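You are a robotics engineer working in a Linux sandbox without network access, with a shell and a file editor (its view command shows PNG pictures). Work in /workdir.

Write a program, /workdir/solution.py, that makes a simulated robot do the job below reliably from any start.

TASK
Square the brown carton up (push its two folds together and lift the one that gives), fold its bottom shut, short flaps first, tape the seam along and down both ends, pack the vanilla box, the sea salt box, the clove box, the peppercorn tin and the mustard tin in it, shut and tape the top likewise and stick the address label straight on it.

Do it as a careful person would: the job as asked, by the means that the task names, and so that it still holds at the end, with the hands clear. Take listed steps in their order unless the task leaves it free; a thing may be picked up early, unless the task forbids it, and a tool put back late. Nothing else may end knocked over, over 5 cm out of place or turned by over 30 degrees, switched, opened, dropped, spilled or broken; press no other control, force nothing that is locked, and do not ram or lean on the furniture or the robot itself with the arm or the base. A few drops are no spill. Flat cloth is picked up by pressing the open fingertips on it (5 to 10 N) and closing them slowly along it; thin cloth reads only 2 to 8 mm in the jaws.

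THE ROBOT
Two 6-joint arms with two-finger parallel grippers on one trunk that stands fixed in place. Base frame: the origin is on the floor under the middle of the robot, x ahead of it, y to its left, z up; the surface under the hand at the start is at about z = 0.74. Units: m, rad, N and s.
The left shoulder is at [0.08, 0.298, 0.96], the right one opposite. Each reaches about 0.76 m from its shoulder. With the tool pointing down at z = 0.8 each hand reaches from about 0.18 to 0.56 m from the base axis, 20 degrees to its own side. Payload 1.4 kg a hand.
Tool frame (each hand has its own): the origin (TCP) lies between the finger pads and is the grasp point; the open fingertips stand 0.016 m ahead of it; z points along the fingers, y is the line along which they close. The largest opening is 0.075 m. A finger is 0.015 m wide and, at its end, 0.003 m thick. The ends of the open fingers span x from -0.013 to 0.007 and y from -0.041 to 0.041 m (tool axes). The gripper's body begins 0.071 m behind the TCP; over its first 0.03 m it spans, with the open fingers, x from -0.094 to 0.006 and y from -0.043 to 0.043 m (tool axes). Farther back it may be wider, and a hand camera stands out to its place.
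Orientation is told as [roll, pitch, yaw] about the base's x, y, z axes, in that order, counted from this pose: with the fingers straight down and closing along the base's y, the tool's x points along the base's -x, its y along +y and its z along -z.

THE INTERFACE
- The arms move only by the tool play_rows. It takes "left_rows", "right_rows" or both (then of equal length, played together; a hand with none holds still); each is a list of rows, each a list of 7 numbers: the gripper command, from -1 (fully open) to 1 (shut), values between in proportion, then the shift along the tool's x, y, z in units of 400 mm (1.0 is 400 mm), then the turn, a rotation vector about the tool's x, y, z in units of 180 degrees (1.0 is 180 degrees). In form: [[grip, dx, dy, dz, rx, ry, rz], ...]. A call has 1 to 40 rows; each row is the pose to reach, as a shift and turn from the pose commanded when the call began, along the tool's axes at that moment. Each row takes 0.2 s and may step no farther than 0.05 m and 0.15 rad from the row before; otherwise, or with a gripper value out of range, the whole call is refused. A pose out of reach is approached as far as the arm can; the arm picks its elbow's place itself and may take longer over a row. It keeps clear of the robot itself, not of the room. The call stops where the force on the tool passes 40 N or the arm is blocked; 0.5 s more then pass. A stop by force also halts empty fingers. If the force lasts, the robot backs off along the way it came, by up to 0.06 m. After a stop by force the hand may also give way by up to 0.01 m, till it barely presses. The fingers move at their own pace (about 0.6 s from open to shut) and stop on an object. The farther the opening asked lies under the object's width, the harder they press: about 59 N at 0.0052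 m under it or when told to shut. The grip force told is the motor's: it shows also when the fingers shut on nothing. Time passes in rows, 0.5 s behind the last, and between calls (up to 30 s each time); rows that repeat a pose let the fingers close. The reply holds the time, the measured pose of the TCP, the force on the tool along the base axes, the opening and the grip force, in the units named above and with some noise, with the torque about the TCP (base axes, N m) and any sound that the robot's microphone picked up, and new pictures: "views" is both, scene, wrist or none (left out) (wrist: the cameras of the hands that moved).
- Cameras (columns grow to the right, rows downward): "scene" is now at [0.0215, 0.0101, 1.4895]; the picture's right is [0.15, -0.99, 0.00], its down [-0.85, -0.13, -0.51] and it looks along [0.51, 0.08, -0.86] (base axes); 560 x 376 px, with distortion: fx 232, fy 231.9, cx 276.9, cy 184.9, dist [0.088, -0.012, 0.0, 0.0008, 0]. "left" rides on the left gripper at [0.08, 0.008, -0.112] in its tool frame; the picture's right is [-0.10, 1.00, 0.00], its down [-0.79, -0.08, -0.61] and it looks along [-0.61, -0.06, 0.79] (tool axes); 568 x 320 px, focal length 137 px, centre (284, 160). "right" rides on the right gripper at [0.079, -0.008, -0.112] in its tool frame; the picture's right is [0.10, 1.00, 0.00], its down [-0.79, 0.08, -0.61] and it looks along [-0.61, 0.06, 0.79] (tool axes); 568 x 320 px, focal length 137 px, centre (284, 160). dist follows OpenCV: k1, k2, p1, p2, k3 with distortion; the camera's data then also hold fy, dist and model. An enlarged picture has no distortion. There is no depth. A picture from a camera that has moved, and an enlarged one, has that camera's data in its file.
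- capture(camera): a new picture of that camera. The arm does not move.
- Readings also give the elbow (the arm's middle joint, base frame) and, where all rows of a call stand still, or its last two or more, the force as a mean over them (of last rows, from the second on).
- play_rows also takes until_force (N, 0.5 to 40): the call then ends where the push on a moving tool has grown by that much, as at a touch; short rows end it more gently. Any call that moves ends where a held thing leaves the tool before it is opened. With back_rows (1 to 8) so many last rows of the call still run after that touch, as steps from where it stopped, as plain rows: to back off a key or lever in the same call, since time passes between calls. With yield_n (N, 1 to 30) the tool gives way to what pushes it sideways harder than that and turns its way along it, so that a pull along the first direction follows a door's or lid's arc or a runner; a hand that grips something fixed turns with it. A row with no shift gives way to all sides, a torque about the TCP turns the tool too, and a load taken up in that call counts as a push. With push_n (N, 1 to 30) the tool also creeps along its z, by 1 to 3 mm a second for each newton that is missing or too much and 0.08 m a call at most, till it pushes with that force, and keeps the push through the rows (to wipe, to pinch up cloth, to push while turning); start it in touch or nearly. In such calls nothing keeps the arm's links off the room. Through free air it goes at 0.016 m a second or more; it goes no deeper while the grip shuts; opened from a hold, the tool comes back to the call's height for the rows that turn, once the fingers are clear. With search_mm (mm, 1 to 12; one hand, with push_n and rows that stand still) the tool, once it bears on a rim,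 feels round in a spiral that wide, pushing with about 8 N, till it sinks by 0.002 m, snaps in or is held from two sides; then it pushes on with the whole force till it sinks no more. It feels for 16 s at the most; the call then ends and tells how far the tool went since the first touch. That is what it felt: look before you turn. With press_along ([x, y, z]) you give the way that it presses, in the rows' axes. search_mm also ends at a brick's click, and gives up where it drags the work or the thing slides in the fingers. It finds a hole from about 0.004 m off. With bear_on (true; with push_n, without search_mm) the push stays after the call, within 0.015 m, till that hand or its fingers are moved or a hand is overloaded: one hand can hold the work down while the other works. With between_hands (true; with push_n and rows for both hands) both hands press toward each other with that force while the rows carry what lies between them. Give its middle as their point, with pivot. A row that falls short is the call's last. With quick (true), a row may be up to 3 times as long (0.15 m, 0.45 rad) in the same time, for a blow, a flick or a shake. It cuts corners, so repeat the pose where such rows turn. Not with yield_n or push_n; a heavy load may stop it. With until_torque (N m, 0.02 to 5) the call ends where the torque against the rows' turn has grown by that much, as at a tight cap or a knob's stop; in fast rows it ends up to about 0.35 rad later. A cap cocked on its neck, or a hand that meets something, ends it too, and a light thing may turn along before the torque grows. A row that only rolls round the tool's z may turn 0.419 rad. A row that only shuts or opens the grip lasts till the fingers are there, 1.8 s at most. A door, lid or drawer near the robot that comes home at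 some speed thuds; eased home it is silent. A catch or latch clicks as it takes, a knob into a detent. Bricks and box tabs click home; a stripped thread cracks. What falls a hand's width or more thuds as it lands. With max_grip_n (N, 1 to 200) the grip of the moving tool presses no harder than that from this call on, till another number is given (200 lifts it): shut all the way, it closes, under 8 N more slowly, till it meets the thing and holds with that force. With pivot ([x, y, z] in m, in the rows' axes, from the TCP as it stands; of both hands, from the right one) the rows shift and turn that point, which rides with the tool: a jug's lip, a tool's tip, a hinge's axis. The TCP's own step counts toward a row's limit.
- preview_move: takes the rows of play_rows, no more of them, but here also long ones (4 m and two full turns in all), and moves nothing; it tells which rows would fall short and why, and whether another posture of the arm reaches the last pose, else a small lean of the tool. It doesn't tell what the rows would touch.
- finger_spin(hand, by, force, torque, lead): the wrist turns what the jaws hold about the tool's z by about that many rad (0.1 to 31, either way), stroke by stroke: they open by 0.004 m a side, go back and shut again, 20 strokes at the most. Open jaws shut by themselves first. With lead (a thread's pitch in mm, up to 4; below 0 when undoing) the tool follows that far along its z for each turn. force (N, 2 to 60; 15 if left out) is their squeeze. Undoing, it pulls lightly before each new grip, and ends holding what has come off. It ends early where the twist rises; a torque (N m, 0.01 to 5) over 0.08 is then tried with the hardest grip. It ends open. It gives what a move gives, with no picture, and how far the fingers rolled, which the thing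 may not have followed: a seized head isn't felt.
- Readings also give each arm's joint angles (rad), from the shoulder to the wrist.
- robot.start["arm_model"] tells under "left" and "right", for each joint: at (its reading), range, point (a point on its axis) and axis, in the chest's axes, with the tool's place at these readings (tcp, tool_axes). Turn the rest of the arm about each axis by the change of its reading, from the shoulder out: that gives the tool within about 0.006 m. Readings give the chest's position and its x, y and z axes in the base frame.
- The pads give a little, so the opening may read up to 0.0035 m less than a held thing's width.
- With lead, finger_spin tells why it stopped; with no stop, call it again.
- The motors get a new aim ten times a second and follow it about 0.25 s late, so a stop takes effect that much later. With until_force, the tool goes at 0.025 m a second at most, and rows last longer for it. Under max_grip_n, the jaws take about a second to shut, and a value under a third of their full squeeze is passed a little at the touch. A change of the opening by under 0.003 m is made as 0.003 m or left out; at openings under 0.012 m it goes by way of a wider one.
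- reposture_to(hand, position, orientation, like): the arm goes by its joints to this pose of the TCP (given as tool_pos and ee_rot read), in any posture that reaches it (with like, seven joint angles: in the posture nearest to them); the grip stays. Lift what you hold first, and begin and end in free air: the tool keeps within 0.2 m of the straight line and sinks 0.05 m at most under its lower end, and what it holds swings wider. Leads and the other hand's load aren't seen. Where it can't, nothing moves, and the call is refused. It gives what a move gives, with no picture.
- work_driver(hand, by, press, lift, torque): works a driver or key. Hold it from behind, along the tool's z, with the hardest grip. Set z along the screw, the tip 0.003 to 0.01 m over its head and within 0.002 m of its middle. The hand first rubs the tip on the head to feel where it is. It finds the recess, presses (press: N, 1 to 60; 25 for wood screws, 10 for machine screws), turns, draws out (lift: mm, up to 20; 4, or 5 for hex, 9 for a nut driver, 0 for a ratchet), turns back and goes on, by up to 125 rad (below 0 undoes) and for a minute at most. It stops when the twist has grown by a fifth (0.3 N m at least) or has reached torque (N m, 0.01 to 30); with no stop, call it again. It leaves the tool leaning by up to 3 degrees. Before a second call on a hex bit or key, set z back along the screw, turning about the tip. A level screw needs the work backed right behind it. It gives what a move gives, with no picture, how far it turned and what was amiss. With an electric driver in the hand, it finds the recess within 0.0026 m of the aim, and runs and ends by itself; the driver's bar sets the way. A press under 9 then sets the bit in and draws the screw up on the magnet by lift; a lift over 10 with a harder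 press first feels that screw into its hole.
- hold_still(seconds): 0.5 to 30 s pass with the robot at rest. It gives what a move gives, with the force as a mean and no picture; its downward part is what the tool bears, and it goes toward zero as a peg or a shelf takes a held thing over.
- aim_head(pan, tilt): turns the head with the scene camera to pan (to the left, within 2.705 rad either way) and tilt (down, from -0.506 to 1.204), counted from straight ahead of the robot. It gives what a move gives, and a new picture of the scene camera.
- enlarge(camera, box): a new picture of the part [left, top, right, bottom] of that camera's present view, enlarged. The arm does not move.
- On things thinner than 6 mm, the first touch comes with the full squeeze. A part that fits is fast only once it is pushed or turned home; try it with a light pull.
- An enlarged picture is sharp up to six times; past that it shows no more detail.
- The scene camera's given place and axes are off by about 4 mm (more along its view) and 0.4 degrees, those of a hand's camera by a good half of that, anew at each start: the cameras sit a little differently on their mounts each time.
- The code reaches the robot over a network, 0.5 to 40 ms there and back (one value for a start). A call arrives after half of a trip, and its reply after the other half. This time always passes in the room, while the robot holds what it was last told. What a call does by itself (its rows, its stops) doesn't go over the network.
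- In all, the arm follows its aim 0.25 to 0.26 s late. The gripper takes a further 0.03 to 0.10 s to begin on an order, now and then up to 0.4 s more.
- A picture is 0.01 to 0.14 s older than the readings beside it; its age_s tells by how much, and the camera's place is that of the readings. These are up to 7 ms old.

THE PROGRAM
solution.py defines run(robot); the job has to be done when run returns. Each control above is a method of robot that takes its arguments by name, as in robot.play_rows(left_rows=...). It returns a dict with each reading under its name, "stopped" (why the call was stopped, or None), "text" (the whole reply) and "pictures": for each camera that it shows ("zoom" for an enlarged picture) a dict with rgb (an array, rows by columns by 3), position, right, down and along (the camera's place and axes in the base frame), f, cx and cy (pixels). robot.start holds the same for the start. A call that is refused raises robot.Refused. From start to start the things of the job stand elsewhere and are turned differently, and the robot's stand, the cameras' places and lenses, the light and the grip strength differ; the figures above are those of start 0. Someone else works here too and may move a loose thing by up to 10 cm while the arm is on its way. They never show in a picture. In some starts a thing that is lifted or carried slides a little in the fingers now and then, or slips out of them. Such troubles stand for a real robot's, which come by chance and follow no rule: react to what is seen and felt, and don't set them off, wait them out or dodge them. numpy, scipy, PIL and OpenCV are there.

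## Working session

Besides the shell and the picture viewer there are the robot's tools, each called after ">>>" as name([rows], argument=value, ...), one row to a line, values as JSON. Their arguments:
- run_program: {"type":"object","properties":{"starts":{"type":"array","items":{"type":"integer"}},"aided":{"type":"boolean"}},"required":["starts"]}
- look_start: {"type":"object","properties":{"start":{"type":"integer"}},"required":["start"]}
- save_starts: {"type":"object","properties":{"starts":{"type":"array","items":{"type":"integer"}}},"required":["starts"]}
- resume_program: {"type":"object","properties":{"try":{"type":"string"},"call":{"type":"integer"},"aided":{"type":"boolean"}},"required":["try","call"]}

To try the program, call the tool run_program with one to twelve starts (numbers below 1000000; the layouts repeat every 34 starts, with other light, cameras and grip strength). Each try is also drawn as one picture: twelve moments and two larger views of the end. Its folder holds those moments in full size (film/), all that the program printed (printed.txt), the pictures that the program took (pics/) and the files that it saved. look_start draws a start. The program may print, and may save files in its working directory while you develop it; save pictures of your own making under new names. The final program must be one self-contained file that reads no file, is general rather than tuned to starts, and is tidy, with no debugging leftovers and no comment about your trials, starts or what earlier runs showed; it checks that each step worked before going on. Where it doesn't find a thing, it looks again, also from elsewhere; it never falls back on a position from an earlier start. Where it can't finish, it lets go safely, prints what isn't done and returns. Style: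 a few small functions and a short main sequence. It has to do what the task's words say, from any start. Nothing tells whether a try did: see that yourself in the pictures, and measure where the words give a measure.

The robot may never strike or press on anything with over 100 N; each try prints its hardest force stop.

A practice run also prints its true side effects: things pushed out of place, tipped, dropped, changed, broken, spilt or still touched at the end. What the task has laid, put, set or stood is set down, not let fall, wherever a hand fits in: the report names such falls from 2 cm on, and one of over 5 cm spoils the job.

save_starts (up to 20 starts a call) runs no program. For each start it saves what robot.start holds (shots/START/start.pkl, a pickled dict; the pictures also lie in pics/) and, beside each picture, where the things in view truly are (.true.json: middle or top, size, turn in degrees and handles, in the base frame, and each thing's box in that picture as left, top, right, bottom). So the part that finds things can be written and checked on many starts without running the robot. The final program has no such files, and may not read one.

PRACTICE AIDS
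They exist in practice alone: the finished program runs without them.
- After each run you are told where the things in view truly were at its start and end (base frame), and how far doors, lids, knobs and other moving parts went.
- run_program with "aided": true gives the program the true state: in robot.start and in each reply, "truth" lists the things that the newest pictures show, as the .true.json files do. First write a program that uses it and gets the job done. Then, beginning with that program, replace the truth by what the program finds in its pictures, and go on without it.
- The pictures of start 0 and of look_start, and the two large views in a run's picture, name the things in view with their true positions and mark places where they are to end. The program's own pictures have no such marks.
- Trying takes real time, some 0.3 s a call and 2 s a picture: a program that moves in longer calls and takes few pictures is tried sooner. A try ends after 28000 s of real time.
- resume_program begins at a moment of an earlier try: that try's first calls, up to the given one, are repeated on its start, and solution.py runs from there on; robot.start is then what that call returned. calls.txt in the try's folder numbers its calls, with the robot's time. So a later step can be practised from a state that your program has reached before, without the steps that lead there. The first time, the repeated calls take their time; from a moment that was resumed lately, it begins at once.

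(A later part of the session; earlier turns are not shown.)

```bash
cd /workdir; cat src/a_motion.py src/b_space.py
```

```text
import copy
import itertools

import cv2
import numpy as np
from scipy import ndimage
from scipy.spatial.transform import Rotation

X, Y, Z = np.eye(3)
DEG = np.pi / 180
DOWN = np.diag([-1.0, 1.0, -1.0])
OPEN, SHUT = 0.075, 0.0
TABLE = 0.74


class Failed(Exception):
    """A step that could not be done."""


class Lost(Failed):
    """A thing that is nowhere to be seen."""


class Stopped(Failed):
    """A move that the robot broke off."""


# ---------------------------------------------------------------- geometry

def vec(*values):
    return np.array(values, float)


def unit(v):
    return v / np.linalg.norm(v, axis=-1, keepdims=True)


def turn(axis, angle):
    """Rotation matrices about a unit axis, by angles in radians."""
    k = np.cross(np.eye(3), axis)
    angle = np.asarray(angle, float)[..., None, None]
    return np.eye(3) + np.sin(angle) * k + (1 - np.cos(angle)) * (k @ k)


def rx(degrees):
    return turn(X, np.multiply(degrees, DEG))


def ry(degrees):
    return turn(Y, np.multiply(degrees, DEG))


def rz(degrees):
    return turn(Z, np.multiply(degrees, DEG))


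def rotvec(R):
    return Rotation.from_matrix(R).as_rotvec()


def apply(R, v):
    return (R @ np.asarray(v, float)[..., None])[..., 0]


def grid(*axes):
    """All combinations of some values, one to a row."""
    return np.stack(np.meshgrid(*axes, indexing='ij'), -1).reshape(-1, len(axes)).astype(float)


def attitude(yaw, lean, roll=0):
    """Tool axes with the fingers leaning from straight down toward yaw, and rolled about themselves."""
    return rz(yaw) @ ry(np.negative(lean)) @ DOWN @ rz(roll)


def wrap(degrees, period=360):
    return (degrees + period / 2) % period - period / 2


# ---------------------------------------------------------------- arms

LINKS = np.array([[0.02, 0, 0], [0, 0, 0.264], [-0.06, 0, 0.245], [0, 0, 0.074], [0, 0, 0], [0.044, 0, 0.1663]])
AXES = (Z, Y, Y, Y, X, Z)
LOW = vec(-2.0, -1.53, 0.4, -1.535, -1.535, -2.059)
HIGH = vec(2.0, 2.05, 3.05, 1.535, 1.535, 2.059)
STIFFNESS = vec(80, 80, 80, 10, 10, 10)
STICTION = vec(0.008, 0.012, 0.006, 0.006, 0.005, 0.005)


def forward(base, q):
    """Tool place and axes, and the joints' places and axes, for joint angles q (..., 6)."""
    p, R, places, axes = np.broadcast_to(base, q.shape[:-1] + (3,)), np.eye(3), [], []
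    for i, (axis, link) in enumerate(zip(AXES, LINKS)):
        R = R @ turn(axis, q[..., i])
        places.append(p)
        axes.append(R @ axis)
        p = p + R @ link
    return p, R, np.stack(places, -2), np.stack(axes, -2)


def inverse(base, p, R, offset=0.0):
    """Joint angles for tool poses, and how far (rad) they stay inside their limits."""
    wrist = p - R @ LINKS[5] - base
    q1 = np.arctan2(wrist[..., 1], wrist[..., 0])
    M = turn(Z, -q1) @ R
    pitch = np.arctan2(M[..., 0, 2], M[..., 2, 2])
    r = np.hypot(wrist[..., 0], wrist[..., 1]) - LINKS[0, 0] - LINKS[3, 2] * np.sin(pitch)
    z = wrist[..., 2] - LINKS[3, 2] * np.cos(pitch)
    upper, fore = np.linalg.norm(LINKS[1:3], axis=1)
    cosine = (r * r + z * z - upper ** 2 - fore ** 2) / (2 * upper * fore)
    elbow = np.arccos(np.clip(cosine, -1, 1))
    q2 = np.arctan2(r, z) - np.arctan2(fore * np.sin(elbow), upper + fore * np.cos(elbow))
    q3 = elbow - np.arctan2(LINKS[2, 0], LINKS[2, 2])
    q4 = wrap(pitch - q2 - q3, 2 * np.pi)
    q5 = np.arcsin(np.clip(-M[..., 1, 2], -1, 1))
    q = np.stack([q1, q2, q3, q4, q5, np.arctan2(M[..., 1, 0], M[..., 1, 1])], -1)
    return q, np.minimum(np.minimum(q - offset - LOW, HIGH - q + offset).min(-1), 3 * (1 - cosine) - 0.04)


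class Hand:
    """One arm: where it is, where it is meant to be, and the command that makes up for its softness."""

    def __init__(self, side, reading):
        self.side, self.sign = side, 1 if side == 'left' else -1
        self.base = self.seat = vec(0.06, 0.3 * self.sign, 0.96)
        self.offset = np.zeros(6)
        self.tip, self.push, self.opening = np.zeros(3), np.zeros(3), OPEN
        self.mass, self.centre, self.load = 0.0, np.zeros(3), np.zeros((0, 4))
        self.bias, self.heading = np.zeros(6), np.zeros(6)
        self.read(reading)
        self.goal = self.command = self.q

    def read(self, reading):
        R = Rotation.from_euler('xyz', reading[self.side + '_ee_rot']).as_matrix() @ DOWN
        self.q = inverse(self.seat, np.array(reading[self.side + '_tool_pos']), R)[0] + self.offset
        self.width = reading[self.side + '_width']

    def correct(self, shift, offset):
        """Take into account how far the arm's base and joints truly lie from their readings."""
        self.q, self.goal, self.command = (q + offset - self.offset for q in (self.q, self.goal, self.command))
        self.base, self.offset = self.seat + shift, offset

    def told(self, q):
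        """The tool's pose as the robot reads it."""
        return forward(self.seat, q - self.offset)[:2]

    def pose(self, q=None):
        """Place of the working point (tip), and the tool's axes."""
        p, R = forward(self.base, self.q if q is None else q)[:2]
        return p + R @ self.tip, R

    def solve(self, p, R):
        return inverse(self.base, p - R @ self.tip, R, self.offset)

    def give(self, q, point, force):
        """How far a force at a point of the tool bends the joints."""
        p, R, places, axes = forward(self.base, q)
        return apply(np.cross(axes, (p + R @ point)[..., None, :] - places), force) / STIFFNESS

    def aim(self, q, push, heading):
        """The command under which the arm rests at q and pushes with that force."""
        lead = self.give(q, self.centre, 9.81 * self.mass * Z) + self.give(q, self.tip, push)
        return np.clip(q + lead + self.bias + 0.7 * STICTION * heading, LOW + self.offset + 0.005, HIGH + self.offset - 0.005)

    def lag(self):
        """How far the tip is from where it is meant to be."""
        return np.linalg.norm(self.pose(self.goal)[0] - self.pose()[0])


def way(p=None, R=None, **more):
    """A waypoint: tip place p and axes R, or joint angles q; opening, push (N) and rows are optional."""
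    return dict(p=p, R=R, **more)


class Body:
    """Moves the two hands through waypoints."""

    def __init__(self, robot):
        self.robot, self.heard = robot, ''
        self.left, self.right = self.hands = Hand('left', robot.start), Hand('right', robot.start)

    def note(self, reply):
        for hand in self.hands:
            hand.read(reply)
        self.heard += reply['text'] + '\n'
        return reply

    def sounds(self):
        return ' '.join(line for line in self.heard.splitlines() if line.startswith('heard'))

    def wait(self, seconds):
        for passed in range(0, seconds, 30):
            self.note(self.robot.hold_still(seconds=min(30, seconds - passed)))

    def steps(self, hand, start, point, count):
        """Joint angles, pushes and openings on the way from one state to a waypoint."""
        q0, push0, opening = start
        t = np.arange(1, count + 1)[:, None] / count
        if 'q' in point:
            q = q0 + t * (point['q'] - q0)
        else:
            (p0, R0), (p1, R1) = hand.pose(q0), self.end(hand, q0, point)
            q, margin = hand.solve(p0 + t * (p1 - p0), Rotation.from_rotvec(t * rotvec(R1 @ R0.T)).as_matrix() @ R0)
            if margin.min() < -0.02:
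                raise Failed('the %s hand cannot reach %s' % (hand.side, p1.round(3)))
        pushes = push0 + t * (np.asarray(point.get('push', push0)) - push0)
        return [(a, b, point.get('opening', opening)) for a, b in zip(q, pushes)]

    @staticmethod
    def end(hand, q0, point):
        p, R = hand.pose(point.get('q', q0))
        return (p if point['p'] is None else np.asarray(point['p'], float)), (R if point['R'] is None else point['R'])

    def rows_needed(self, hand, start, point, speed):
        (p0, R0), (p1, R1) = hand.pose(start[0]), self.end(hand, start[0], point)
        swing = np.abs(point['q'] - start[0]).max() if 'q' in point else 0
        angle = max(swing, np.linalg.norm(rotvec(R1 @ R0.T)))
        change = np.linalg.norm(point.get('push', start[1]) - start[1])
        rows = max(np.linalg.norm(p1 - p0) / (0.2 * speed), angle / min(0.12, 0.05 + speed), change / 3)
        return max(int(np.ceil(rows - 1e-6)), point.get('rows', 1))

    def move(self, routes, speed=0.2):
        """Take each hand through its waypoints, in step with the other."""
        routes = {h: r if isinstance(r, list) else [r] for h, r in routes.items()}
        states = {h: [(h.goal, h.push, h.opening)] for h in routes}
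        for i in range(max(map(len, routes.values()))):
            points = {h: r[i] if i < len(r) else way() for h, r in routes.items()}
            count = max(self.rows_needed(h, states[h][-1], points[h], speed) for h in routes)
            for h in routes:
                states[h] += self.steps(h, states[h][-1], points[h], count)
        frames = [{h: (h.command, h.heading, *states[h][0]) for h in routes}]
        for i in range(1, len(next(iter(states.values())))):
            frame = {}
            for h in routes:
                q, push, opening = states[h][i]
                heading = np.clip(frames[-1][h][1] + (q - states[h][i - 1][0]) / 0.006, -1, 1)
                frame[h] = (h.aim(q, push, heading), heading, q, push, opening)
            frames += self.fill(frames[-1], frame)
        self.play(frames[1:])

    @staticmethod
    def fill(before, after):
        """The frames that lead to the next one within the step limits of a row."""
        count = 1
        for h in after:
            (p0, R0), (p1, R1) = h.told(before[h][0]), h.told(after[h][0])
            count = max(count, int(max(np.linalg.norm(p1 - p0) / 0.046, np.linalg.norm(rotvec(R1 @ R0.T)) / 0.135)) + 1)
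        return [{h: (before[h][0] + (after[h][0] - before[h][0]) * k / count, *after[h][1:]) for h in after}
                for k in range(1, count + 1)]

    def play(self, frames):
        while frames:
            rows = {}
            for h in frames[0]:
                (p0, R0), (p, R) = h.told(h.command), h.told(np.array([f[h][0] for f in frames[:40]]))
                grip = [1 - 2 * f[h][4] / OPEN for f in frames[:40]]
                rows[h] = np.column_stack([grip, (p - p0) @ R0 / 0.4, rotvec(R0.T @ R) / np.pi])
            far = np.any([(np.abs(r[:, 1:4]).max(1) > 0.98) | (np.linalg.norm(r[:, 4:], axis=1) > 0.9) for r in rows.values()], 0)
            count = int(np.argmax(far)) if far.any() else len(far)
            reply = self.note(self.robot.play_rows(**{h.side + '_rows': r[:count].tolist() for h, r in rows.items()}))
            stopped = reply['stopped']
            for h in rows:
                h.command, h.heading, h.goal, h.push, h.opening = frames[count - 1][h]
                if reply['stopped'] or h.side + ' hand out of reach' in reply['text']:
                    h.command, h.goal, h.push, stopped = h.q, h.q, np.zeros(3), stopped or 'out of reach'
            if stopped:
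                raise Stopped(stopped)
            frames = frames[count:]

    def settle(self, *hands):
        """In free air: learn how far the joints rest off their aim, and go to the aim once more."""
        routes = {}
        for h in hands:
            h.bias = h.bias + h.command - h.aim(h.q, h.push, h.heading)
            routes[h], h.goal = way(q=h.goal, rows=2), h.q
        self.move(routes)

    def track(self, routes, most=6.0, free=np.eye(3), give_up=1.0):
        """Like move, but after each waypoint push harder, by `most` N at the most, toward where a hand lags."""
        extra = {h: np.zeros(3) for h in routes}
        for points in zip(*routes.values()):
            self.move({h: dict(point, push=point['push'] + extra[h]) for h, point in zip(routes, points)}, 0.08)
            for h in routes:
                if h.lag() > give_up:
                    raise Failed('the %s hand is held up' % h.side)
                extra[h] = extra[h] + 160 * free @ (h.pose(h.goal)[0] - h.pose()[0])
                extra[h] *= min(1, most / (np.linalg.norm(extra[h]) + 1e-9))


# ---------------------------------------------------------------- shapes and clearance

LENGTH, WIDTH, HEIGHT, FLAP, BOARD = 0.21, 0.15, 0.101, 0.075, 0.0035


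def block(centre, R, size):
    """A box as one row of numbers: centre, half sizes and axes."""
    return np.concatenate([centre, np.divide(size, 2), np.ravel(R)])


TRUNK = [block(vec(0, 0, 0.7), np.eye(3), (0.34, 0.9, 0.39)), block(vec(-0.005, 0, 1.25), np.eye(3), (0.08, 0.08, 0.7))]


def hand_spheres(opening, sign):
    """Spheres (x, y, z, radius) that outline a hand, in its tool frame."""
    spheres = []
    for z in np.arange(0.014, -0.07, -0.012):
        back = np.interp(z, [-0.071, -0.05, -0.02, 0.016], [-0.094, -0.065, -0.035, -0.013])
        thick = np.interp(z, [-0.06, -0.004, 0.016], [0.024, 0.006, 0.003])
        for x in np.linspace(back + 0.002, 0.005, int((0.007 - back) / 0.022) + 2):
            for y in {0.002, max(0.002, thick - 0.002)} if x > 0 or x < back + 0.003 else {thick / 2}:
                spheres += [(x, side * (opening / 2 + y), z, 0.002) for side in (1, -1)]
    spheres += [(x, y, -0.082, 0.012) for x in np.linspace(-0.083, -0.005, 5) for y in np.linspace(-0.032, 0.032, 4)]
    spheres += [(-0.044, 0, z, 0.031) for z in (-0.105, -0.125, -0.145)] + [(-0.044, 0, -0.17, 0.038)]
    spheres += [(x, 0.006 * sign, -0.115, 0.009) for x in np.arange(-0.005, 0.07, 0.015)]
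    return np.array(spheres + [(0.08, 0.008 * sign, -0.112, 0.018)])


def arm_spheres(hand, q, opening):
    """Centres (..., n, 3) and radii of the spheres that outline the hand, wrist and forearm."""
    p, R, joints, _ = forward(hand.base, q)
    own = np.vstack([hand_spheres(opening, hand.sign), hand.load])
    elbow, wrist, knuckle = joints[..., 2:3, :], joints[..., 3:4, :], joints[..., 4:5, :]
    along = np.linspace(0, 1, 7)[:, None]
    links = [elbow + along * (wrist - elbow), (wrist + knuckle) / 2]
    centres = np.concatenate([p[..., None, :] + own[:, :3] @ np.swapaxes(R, -1, -2)] + links, -2)
    return centres, np.concatenate([own[:, 3], np.full(8, 0.042)])


def distance(points, box):
    """Signed distance of points from a box."""
    d = np.abs((points - box[:3]) @ box[6:].reshape(3, 3)) - box[3:6]
    return np.linalg.norm(np.maximum(d, 0), axis=-1) + np.minimum(d.max(-1), 0)


def gaps(hand, q, opening, boxes, spare=0.0):
    """The gap between the arm and each box; what lies within spare of the tip is left out."""
    centres, radii = arm_spheres(hand, q, opening)
    if spare:
        tip = hand.pose(q)[0][..., None, :]
        reach = np.linalg.norm(centres - tip, axis=-1).reshape(-1, len(radii))[0]
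        centres, radii = centres[..., reach > spare, :], radii[reach > spare]
    return np.stack([(distance(centres, box) - radii).min(-1) for box in boxes], -1)


def clearance(hand, q, opening, boxes, spare=0.0):
    return gaps(hand, q, opening, [*TRUNK, *boxes], spare).min(-1)


def rate(hand, places, axes, opening, boxes, spare=0.0):
    """How good some paths (path, step) of the tip are, by their room and reach. Under zero they are too tight."""
    q, margin = hand.solve(places, axes)
    margin = margin.min(-1)
    score, fit = np.full(len(q), -99.0), margin > 0.01
    if fit.any():
        room = clearance(hand, q[fit], opening, boxes, spare).min(-1)
        score[fit] = 100 * np.minimum(room, 0.02) + 200 * np.minimum(room - 0.004, 0) + 6 * np.minimum(margin[fit], 0.25)
    return score


def suited(hand, points, opening, boxes, swings=(0,), leans=(0,), rolls=(0,)):
    """Waypoints with the tool swung, leaned and rolled by as little as leaves it room and reach."""
    g = grid(swings, leans, rolls)
    axes = rz(g[:, :1]) @ np.array([point['R'] for point in points]) @ ry(-g[:, 1:2]) @ rz(g[:, 2:])
    score = rate(hand, np.array([point['p'] for point in points]), axes, opening, boxes, 0.03) - ((g / 20) ** 2).sum(1)
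    return [dict(point, R=R) for point, R in zip(points, axes[score.argmax()])]


def carton_panels(centre, R, shear=90, low=(0, 0, 0, 0), high=(0, 0, 0, 0)):
    """Walls and flaps of the carton. Its axes run along the length, across and up; the walls
    come in the order -y, +x, +y, -x, and the flaps' angles count inward from straight."""
    side = WIDTH * vec(np.cos(shear * DEG), np.sin(shear * DEG), 0)
    corners = np.array([0 * X, LENGTH * X, LENGTH * X + side, side]) - (LENGTH * X + WIDTH * Y) / 2
    panels = []
    for i in range(4):
        a, b = corners[i], corners[(i + 1) % 4]
        run, span = unit(b - a), np.linalg.norm(b - a)
        inward = np.cross(Z, run)
        middle = (a + b) / 2 - inward * BOARD / 2
        panels.append(block(centre + R @ middle, R @ np.column_stack([run, inward, Z]), (span, BOARD, HEIGHT)))
        for up, angle in ((-1, low[i]), (1, high[i])):
            out = up * Z * np.cos(angle * DEG) + inward * np.sin(angle * DEG)
            at = middle + up * Z * (HEIGHT / 2 - BOARD * (i % 2)) + out * FLAP / 2
            panels.append(block(centre + R @ at, R @ np.column_stack([run, np.cross(out, run), out]), (span - 0.006, BOARD, FLAP)))
    return panels


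def route(hand, target, boxes, opening):
    """Joint angles to pass through on a short, free way to the target."""
    def free(path):
        q = np.vstack([np.linspace(a, b, int(np.abs(b - a).max() / 0.05) + 2) for a, b in zip(path, path[1:])])
        return all((gaps(hand, part, opening, boxes) > wanted).all() for part in (q[2::4], q))

    def backed(q):
        p, R = hand.pose(q)
        shifts = np.array([up * Z - back * R[:, 2] for up in (0, 0.04, 0.08, 0.14) for back in (0, 0.04, 0.09)])
        vias, margin = hand.solve(p + shifts, R)
        return vias[margin > -0.02]

    start = hand.goal
    least = gaps(hand, np.array([start, target]), opening, boxes).min(0)
    wanted = np.minimum(0.025, least - 0.25 * np.abs(least) - 0.002)
    chance = np.random.default_rng(0)
    ends = [(a, b) for a in [start, *backed(start)] for b in [target, *backed(target)]]
    for spread in (0, 0.15, 0.3, 0.5):
        paths = []
        for a, b in ends:
            via = (a + b) / 2 + spread * (chance.normal(size=6) - vec(0, 1, 0, 0, 0, 0))
            paths.append(np.array([start, a, np.clip(via, LOW + 0.05, HIGH - 0.05), b, target]))
        for path in sorted(paths, key=lambda path: np.linalg.norm(np.diff(path, axis=0), axis=1).sum()):
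            if free(path):
                return [b for a, b in zip(path, path[1:]) if np.abs(b - a).max() > 1e-4] or [target]
    raise Failed('the %s hand finds no free way' % hand.side)


def arm_boxes(hand):
    """A few boxes round an arm, for the other arm to keep away from."""
    p, R, joints, _ = forward(hand.base, hand.goal)
    boxes = [block(p + R @ vec(-0.044, 0, -0.125), R, (0.13, 0.12, 0.19)), block(p + R @ vec(-0.015, 0, -0.015), R, (0.05, hand.opening + 0.03, 0.06)),
             block(p + R @ vec(0.04, 0, -0.112), R, (0.11, 0.04, 0.04))]
    boxes += [block(s[:3] @ R.T + p, R, 2 * s[3] * np.ones(3)) for s in hand.load]
    return boxes + [block(joints[2] + t * (joints[3] - joints[2]), np.eye(3), (0.1, 0.1, 0.1)) for t in np.linspace(0, 1, 4)]
```

```bash
cd /workdir; cat src/c_sight.py src/d_things.py
```

```text
# ---------------------------------------------------------------- pictures

GRAIN = 0.004


def prism(box):
    """A box as a solid: the corners of its lower and of its upper face."""
    corners = np.array([[[i, j, k] for i, j in ((-1, -1), (1, -1), (1, 1), (-1, 1))] for k in (-1, 1)])
    return box[:3] + (corners * box[3:6]) @ box[6:].reshape(3, 3).T


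def drum(box):
    """The upright cylinder in a box, as a solid."""
    ring = apply(rz(np.arange(0, 360, 15)), X * 1.006)
    return box[:3] + (np.array([ring - Z, ring + Z]) * box[3:6]) @ box[6:].reshape(3, 3).T


def edges(solids):
    parts = [(np.stack([s, np.roll(s, 1, 1)], 2).reshape(-1, 2, 3), np.swapaxes(s, 0, 1)) for s in solids]
    return np.concatenate([part for pair in parts for part in pair])


def fill(shape, outlines):
    """A mask of the convex hulls of some sets of pixels."""
    mask = np.zeros(shape, np.uint8)
    for points in outlines:
        points = np.clip(points[np.isfinite(points).all(1)], -1e4, 1e4)
        if len(points):
            cv2.fillConvexPoly(mask, cv2.convexHull(np.round(16 * points - 8).astype(np.int32)), 1, shift=4)
    return mask


def ramp(values, low, high):
    return np.clip((values - low) / (high - low), 0, 1)


class View:
    """A picture, its camera, and which of its pixels may be trusted."""

    def __init__(self, picture, balance=1.0):
        self.rgb = (picture['rgb'] / balance / 255).astype(np.float32)
        self.place = np.array(picture['position'], float)
        self.axes = Rotation.from_matrix(np.column_stack([picture[k] for k in ('right', 'down', 'along')])).as_matrix()
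        self.focal = vec(picture['f'], picture.get('fy', picture['f']))
        self.middle = vec(picture['cx'], picture['cy'])
        self.lens = np.zeros(5) if picture.get('dist') is None else picture['dist']
        self.free = np.ones(self.rgb.shape[:2], np.float32)

    def moved(self, error):
        """The same picture, with its camera shifted and turned in its own axes."""
        view = copy.copy(self)
        view.place = self.place + self.axes @ error[:3]
        view.axes = self.axes @ Rotation.from_rotvec(error[3:]).as_matrix()
        return view

    def carried(self, before, after):
        """The same picture, with its camera carried along from one pose (place, axes) to another."""
        view, R = copy.copy(self), after[1] @ before[1].T
        view.place, view.axes = after[0] + R @ (self.place - before[0]), R @ self.axes
        return view

    def project(self, points):
        x, y, z = np.moveaxis((points - self.place) @ self.axes, -1, 0)
        z = np.where(z > 0.01, z, np.nan)
        x, y, (k1, k2, p1, p2, k3) = x / z, y / z, self.lens
        r = x * x + y * y
        gain = 1 + r * (k1 + r * (k2 + r * k3))
        bent = [x * gain + 2 * p1 * x * y + p2 * (r + 2 * x * x), y * gain + p1 * (r + 2 * y * y) + 2 * p2 * x * y]
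        return self.middle + self.focal * np.stack(bent, -1)

    def scale(self, points):
        """Pixels to a metre at these points."""
        return self.focal[0] / np.abs((points - self.place) @ self.axes[:, 2])

    @staticmethod
    def sample(image, pixels):
        at = np.nan_to_num(pixels.reshape(-1, 2), nan=-9.0) - 0.5
        return ndimage.map_coordinates(image, at.T[::-1], float, order=1).reshape(pixels.shape[:-1])

    def paint(self, solids, fine=1):
        return fill(np.multiply(self.free.shape, fine), [fine * self.project(s.reshape(-1, 3)) for s in solids])

    def without(self, solids, margin=2):
        """The same picture, with these solids and some pixels round them not to be trusted."""
        view = copy.copy(self)
        view.free = self.free * (1 - cv2.dilate(self.paint(solids), np.ones((2 * margin + 1,) * 2, np.uint8)))
        return view

    def behind(self, centres, radii):
        """The same picture, with what these spheres hide not to be trusted."""
        view = copy.copy(self)
        view.free = self.free.copy()
        for pixel, radius in zip(self.project(centres), radii * self.scale(centres)):
            if np.abs(pixel).max() < 1e4:
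                cv2.circle(view.free, pixel.astype(int).tolist(), int(radius + 1), 0, -1)
        return view

    def colour(self, hue, span, least, most=2.0):
        """How much each pixel has a hue within span degrees, and a saturation from least to most."""
        h, s, v = cv2.split(cv2.cvtColor(cv2.GaussianBlur(self.rgb, (0, 0), 0.6), cv2.COLOR_RGB2HSV))
        s = s * v / (v + 0.02)
        return ramp(np.abs(wrap(h - hue)), 1.3 * span, 0.8 * span) * ramp(s, 0.6 * least, 1.4 * least) * ramp(s, most + 0.1, most)

    def closed(self, image, point, size):
        """An image without the print and gaps that are smaller than size at this point."""
        width = 2 * int(min(size * self.scale(point), 30) / 2) + 1
        return cv2.morphologyEx(image, cv2.MORPH_CLOSE, cv2.getStructuringElement(cv2.MORPH_ELLIPSE, (width, width)))

    def rim(self, solids):
        """Points on the outline of solids, as edge numbers and places along them, with the outward directions."""
        ends = self.project(edges(solids))
        run = np.nan_to_num(ends[:, 1] - ends[:, 0])
        counts = np.minimum(np.linalg.norm(run, axis=1) / 3 + 0.7, 150).astype(int)
        index = np.repeat(np.arange(len(ends)), counts)
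        along = np.concatenate([(np.arange(n) + 0.5) / max(n, 1) for n in counts])[:, None]
        pixels, normals = ends[index, 0] + along * run[index], unit(run[index, ::-1] * vec(1, -1))
        mask = self.paint(solids, 4)
        ahead, behind = (self.sample(mask, 4 * (pixels + step * normals)) > 0.5 for step in (0.5, -0.5))
        normals[ahead] *= -1
        keep = (ahead != behind) & (self.sample(mask, 4 * (pixels + 3 * normals)) < 0.5) & (self.sample(self.free, pixels) > 0.99)
        return index[keep], along[keep], normals[keep]

    def seek(self, image, pixels, normals, reach):
        """Where, within reach along the normals, the image falls most steeply, and by how much."""
        steps = np.linspace(-1.5, 1.5, 49)
        line = pixels[:, None] + (reach[:, None] * steps)[..., None] * normals[:, None]
        values, free = self.sample(image, line), self.sample(self.free, line)
        fall = ndimage.correlate1d(values, vec(1, 2, 3, 3, 3, 0, -3, -3, -3, -2, -1) / 12, axis=1)
        fall = np.where(ndimage.minimum_filter1d(free, 11, axis=1) > 0.99, fall, 0)
        best = 8 + (fall * (1 - 0.3 * steps ** 2))[:, 8:-8].argmax(1)
        a, b, c = (fall[np.arange(len(best)), best + k] for k in (-1, 0, 1))
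        return reach * (steps[best] + np.clip((a - c) / np.minimum(2 * (a - 2 * b + c), -1e-9), -1, 1) / 16), b


def match(model, images, guess, spread, reaches, start=None):
    """Adjust the numbers of a model until its outlines lie on the edges of some images.

    model(numbers) gives a view and a list of solids for each image. The search narrows through
    reaches (m). Returns the numbers and, for each image, the part of the outline that met an edge."""
    def outline(numbers, rims):
        points = []
        for (view, solids), (index, along, _) in zip(model(numbers), rims):
            ends = edges(solids)[index]
            points.append(ends[:, 0] + along * (ends[:, 1] - ends[:, 0]))
            yield view, points[-1], view.project(points[-1])

    state = np.zeros(len(guess)) if start is None else (start - guess) / spread
    for reach in reaches:
        numbers = guess + spread * state
        rims = [view.rim(solids) for view, solids in model(numbers)]
        found = []
        for (view, points, pixels), image, (_, _, normals) in zip(outline(numbers, rims), images, rims):
            span = np.clip(reach * view.scale(points), 2, 60)
            offset, fall = view.seek(image, pixels, normals, span)
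            strength = ramp(fall / max(np.percentile(np.append(fall, 0), 75), 0.05), 0.25, 0.7)
            found.append((pixels, normals, offset, span, strength))
        pixels, normals, offset, span, strength = map(np.concatenate, zip(*found))
        shifted = [np.concatenate([p for _, _, p in outline(numbers + 0.01 * step, rims)]) for step in np.diag(spread)]
        slope = np.nan_to_num(((np.array(shifted) - pixels) * normals).sum(-1).T / 0.01)
        step = np.zeros(len(guess))
        for tolerance in (0.6, 0.4, 0.25, 0.2, 0.2):
            weight = strength / (1 + ((offset - slope @ step) / (tolerance * span)) ** 2) / (0.5 * span) ** 2
            step = np.linalg.solve(slope.T @ (weight[:, None] * slope) + np.eye(len(guess)), slope.T @ (weight * offset) - state)
        state = state + step
    met = [(s * (np.abs(o) < 0.6 * r)).sum() / max(len(s), 12) for _, _, o, r, s in found]
    return guess + spread * state, np.array(met)


def ground(low, high):
    """A grid of points on the plane of the table; x runs down the rows."""
    xs, ys = (np.arange(a, b, GRAIN) + GRAIN / 2 for a, b in zip(low, high))
    return np.stack(np.meshgrid(xs, ys, [TABLE], indexing='ij'), -1)[:, :, 0]


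def search(view, image, shape, yaws, low, high, count=1, border=0.012):
    """The places (x, y, yaw) between two corners where a shape best covers what stands out in an image, with scores."""
    def shadows(place):
        corners = [s.reshape(-1, 3) - view.place for s in shape(place)]
        return [(view.place + c * (TABLE - view.place[2]) / c[:, 2:])[:, 1::-1] - place[1::-1] for c in corners]

    reach = np.abs(np.vstack(shadows(vec(*high, yaws[0])))).max() + 0.05
    points = ground(low - reach, high + reach)
    pixels = view.project(points)
    free = view.sample(view.free, pixels).astype(np.float32)
    plan = view.sample(image, pixels).astype(np.float32) * free
    scores = []
    for yaw in yaws:
        outlines = shadows(vec(*(low + high) / 2, yaw))
        half = int((np.abs(np.vstack(outlines)).max() + border) / GRAIN) + 1
        inside = fill((2 * half + 1,) * 2, [s / GRAIN + half + 0.5 for s in outlines])
        ring = cv2.dilate(inside, np.ones((3, 3), np.uint8), iterations=round(border / GRAIN)) - inside
        within, around, seen = (cv2.filter2D(a, -1, k / np.float32(k.sum()), borderType=cv2.BORDER_CONSTANT)
                                for a, k in ((plan, inside), (plan, ring), (free, ring)))
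        scores.append(within - around / np.maximum(seen, 0.3))
    places, turns = points[..., :2].reshape(-1, 2), np.argmax(scores, 0).ravel()
    score = np.where(((places > low) & (places < high)).all(1), np.max(scores, 0).ravel(), -9)
    for _ in range(count):
        best = score.argmax()
        yield vec(*places[best], yaws[turns[best]]), score[best]
        score[np.linalg.norm(places - places[best], axis=1) < 0.06] = -9


def table_corners(view):
    """The near right and the far left corner of the table: its first long straight edges seen from the middle."""
    points = ground(vec(0.15, -0.85), vec(1.0, 0.85))
    plan = np.stack([view.sample(view.rgb[..., k], view.project(points)) for k in range(3)], -1)
    plan = np.log(ndimage.gaussian_filter(plan, (0.7, 0.7, 0)) + 0.05)
    xs, ys = points[:, 0, 0], points[0, :, 1]
    across = np.median(np.abs(np.gradient(plan, axis=0)).sum(-1)[:, np.abs(ys) < 0.45], 1)
    along = np.median(np.abs(np.gradient(plan, axis=1)).sum(-1)[xs > 0.35], 0)
    near = xs[(across > 0.07 + 1.5 * np.median(across)) & (xs < 0.42)].max(initial=0.19)
    sides = ys[(along > 0.07 + 1.5 * np.median(along)) & (np.abs(ys) > 0.4)]
    return vec(near, sides[sides < 0].max(initial=-0.8)), vec(0.9, sides[sides > 0].min(initial=0.8))


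def colour_cast(view):
    """The colour of the light, from the darker half of the grey table."""
    pixels = view.project(ground(vec(0.35, -0.4), vec(0.9, 0.4))[::5, ::5]).reshape(-1, 2)
    colours = np.stack([view.sample(view.rgb[..., k], pixels) for k in range(3)], -1) + 0.01
    colours = colours[colours.max(1) <= np.median(colours.max(1))]
    return np.median(colours / colours.mean(1, keepdims=True), 0)


# ---------------------------------------------------------------- the things on the table

FACING = range(-60, 61, 6)


class Thing:
    """A rigid thing of boxes and drums that stands on the table at a place (x, y, yaw)."""

    def __init__(self, name, parts, colour, yaws, least, around=(), print_size=0.008):
        self.name, self.parts, self.colour, self.yaws, self.least = name, parts, colour, yaws, least
        self.around, self.print_size, self.place = list(around), print_size, None

    def frame(self, place=None):
        x, y, yaw = self.place if place is None else place
        return vec(x, y, TABLE), rz(yaw)

    def at(self, *point):
        origin, R = self.frame()
        return origin + R @ vec(*point)

    def solids(self, place=None):
        """The parts by which it is known in a picture."""
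        origin, R = self.frame(place)
        return [origin + form(box) @ R.T for form, box in self.parts]

    def outline(self):
        return self.solids() + [prism(box) for box in self.boxes()[len(self.parts):]]

    def boxes(self, place=None):
        """All of it, as an obstacle."""
        origin, R = self.frame(place)
        return [block(origin + R @ box[:3], R @ box[6:].reshape(3, 3), 2 * box[3:6]) for box in [b for _, b in self.parts] + self.around]

    def image(self, view, near):
        return view.closed(self.colour(view).astype(np.float32), vec(*near[:2], TABLE), self.print_size)

    def fit(self, view, image, guess):
        """The place near a guess where its outline lies on the edges of an image, and how much of it does."""
        place, met = match(lambda place: [(view, self.solids(place))], [image], guess, vec(0.01, 0.01, 10), (0.012, 0.008, 0.005, 0.004, 0.004))
        return place, met[0]

    def find(self, view, low, high):
        """Its likeliest place between two corners of the table, and how sure that is, from 0 to 1."""
        image, best = self.image(view, (low + high) / 2), (None, 0.0)
        for rough, _ in search(view, image, self.solids, self.yaws, low, high, 3):
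            guess, score = next(search(view, image, self.solids, self.yaws, rough[:2] - 0.05, rough[:2] + 0.05))
            place, met = self.fit(view, image, guess)
            best = max(best, (place, np.sqrt(max(score, 0) * met)), key=lambda found: found[1])
            if best[1] > 0.7:
                break
        return best


def upright(x, y, size, foot=0.0):
    return block(vec(x, y, foot + size[2] / 2), np.eye(3), size)


def pale(view):
    """Brightness, for pale things, on a scale that copes with shade."""
    return np.log(view.rgb[..., 1:].min(-1) + 0.08) / 1.2 + 2


def white(view):
    """What is whiter than the hand's breadth round it, unlike a patch of glare."""
    width = int(np.clip(0.1 * view.focal[0] / (view.place[2] - 0.8), 20, 200))
    image = cv2.morphologyEx(view.rgb.min(-1) ** 1.5, cv2.MORPH_TOPHAT, np.ones((width, width), np.uint8))
    return image / max(np.percentile(image * view.free, 99.5), 0.2)


def item(name, form, size, colour, entry, slot):
    """A thing to pack, with where it enters the carton and where it is then slid to."""
    thing = Thing(name, [(form, upright(0, 0, size))], colour, range(0, 180, 10) if form is prism else [0], 0.45)
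    thing.size, thing.round, thing.entry, thing.slot = np.array(size), form is drum, entry, slot
    return thing


def items():
    return [item('vanilla box', prism, (0.115, 0.032, 0.026), pale, (0.032, 0.028), (0.044, 0.034)),
            item('sea salt box', prism, (0.066, 0.046, 0.04), lambda view: view.colour(213, 25, 0.35), (-0.018, 0.045), (-0.033, 0.058)),
            item('clove box', prism, (0.06, 0.042, 0.036), lambda view: view.colour(4, 14, 0.35), (0.028, -0.06), (0.036, -0.069)),
            item('peppercorn tin', drum, (0.053, 0.053, 0.04), lambda view: view.colour(115, 45, 0.2), (-0.024, -0.045), (-0.033, -0.073)),
            item('mustard tin', drum, (0.053, 0.053, 0.04), lambda view: view.colour(53, 11, 0.42), (-0.014, -0.011), (-0.014, -0.011))]


def tape_gun():
    roll, handle = upright(0.035, 0.009, (0.108, 0.108, 0.048), 0.005), upright(-0.0937, -0.0173, (0.12, 0.022, 0.032), 0.013)
    return Thing('tape gun', [(drum, roll), (prism, handle)], lambda view: view.colour(15, 28, 0.25), range(-180, 180, 10), 0.3,
                 [upright(0.11, -0.035, (0.088, 0.056, 0.058))])


def label_on_feeder():
    label, feeder = upright(0, 0, (0.114, 0.076, 0.0004), 0.0748), upright(0.024, 0, (0.125, 0.12, 0.075))
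    return Thing('address label', [(prism, label)], white, FACING, 0.5, [feeder])


def leaflet():
    return Thing('leaflet', [(prism, block(ry(30) @ vec(0, 0, 0.1515), ry(30), (0.004, 0.423, 0.303)))], pale, FACING, 0.25, print_size=0.03)


class Carton(Thing):
    """The carton: besides its place, its shear and the angles of the flaps at its two ends.

    Its length runs along the y of its frame. It lies on a long wall, with the low flaps toward the
    robot, or stands with the high flaps up. Walls and flaps are counted far, left, near, right."""

    def __init__(self):
        super().__init__('carton', [], lambda view: view.colour(34, 14, 0.22), range(-66, 114, 6), 0.35, print_size=0.004)
        self.shear, self.low, self.high, self.standing = 178.0, np.zeros(4), np.zeros(4), False

    def but(self, **changes):
        """The carton as it would be after some changes."""
        other = copy.copy(self)
        vars(other).update(changes)
        return other

    def frame(self, place=None):
        """The middle of the squared carton, and its axes."""
        x, y, yaw = self.place if place is None else place
        above = BOARD + WIDTH / 2 if not self.standing else HEIGHT / 2 + (0.002 if self.low.min() > 60 else FLAP)
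        return vec(x, y, TABLE + above), rz(yaw)

    def boxes(self, place=None):
        centre, F = self.frame(place)
        return carton_panels(centre, F @ rz(90) @ rx(0 if self.standing else 90), self.shear, self.low, self.high)

    def solids(self, place=None):
        return [prism(box) for box in self.boxes(place)]

    def outline(self):
        return self.solids()

    def flap(self, wall, angle, off, reach=0.06, along=0.0):
        """A point off the outer face of a high flap that is bent in by an angle, and the way into that face."""
        out, (s, c) = rz(90 * wall) @ X, (np.sin(angle * DEG), np.cos(angle * DEG))
        hinge = out * (LENGTH if wall % 2 else WIDTH) / 2 + Z * (HEIGHT / 2 - BOARD * (wall % 2)) + along * (X if wall % 2 else Y)
        return self.at(*hinge + reach * (c * Z - s * out) + off * (c * out + s * Z)), self.frame()[1] @ -(c * out + s * Z)


def warmth(view):
    """Red less blue, in which brown card stands out from a grey table in any light."""
    return view.rgb[..., 0] - view.rgb[..., 2]
```

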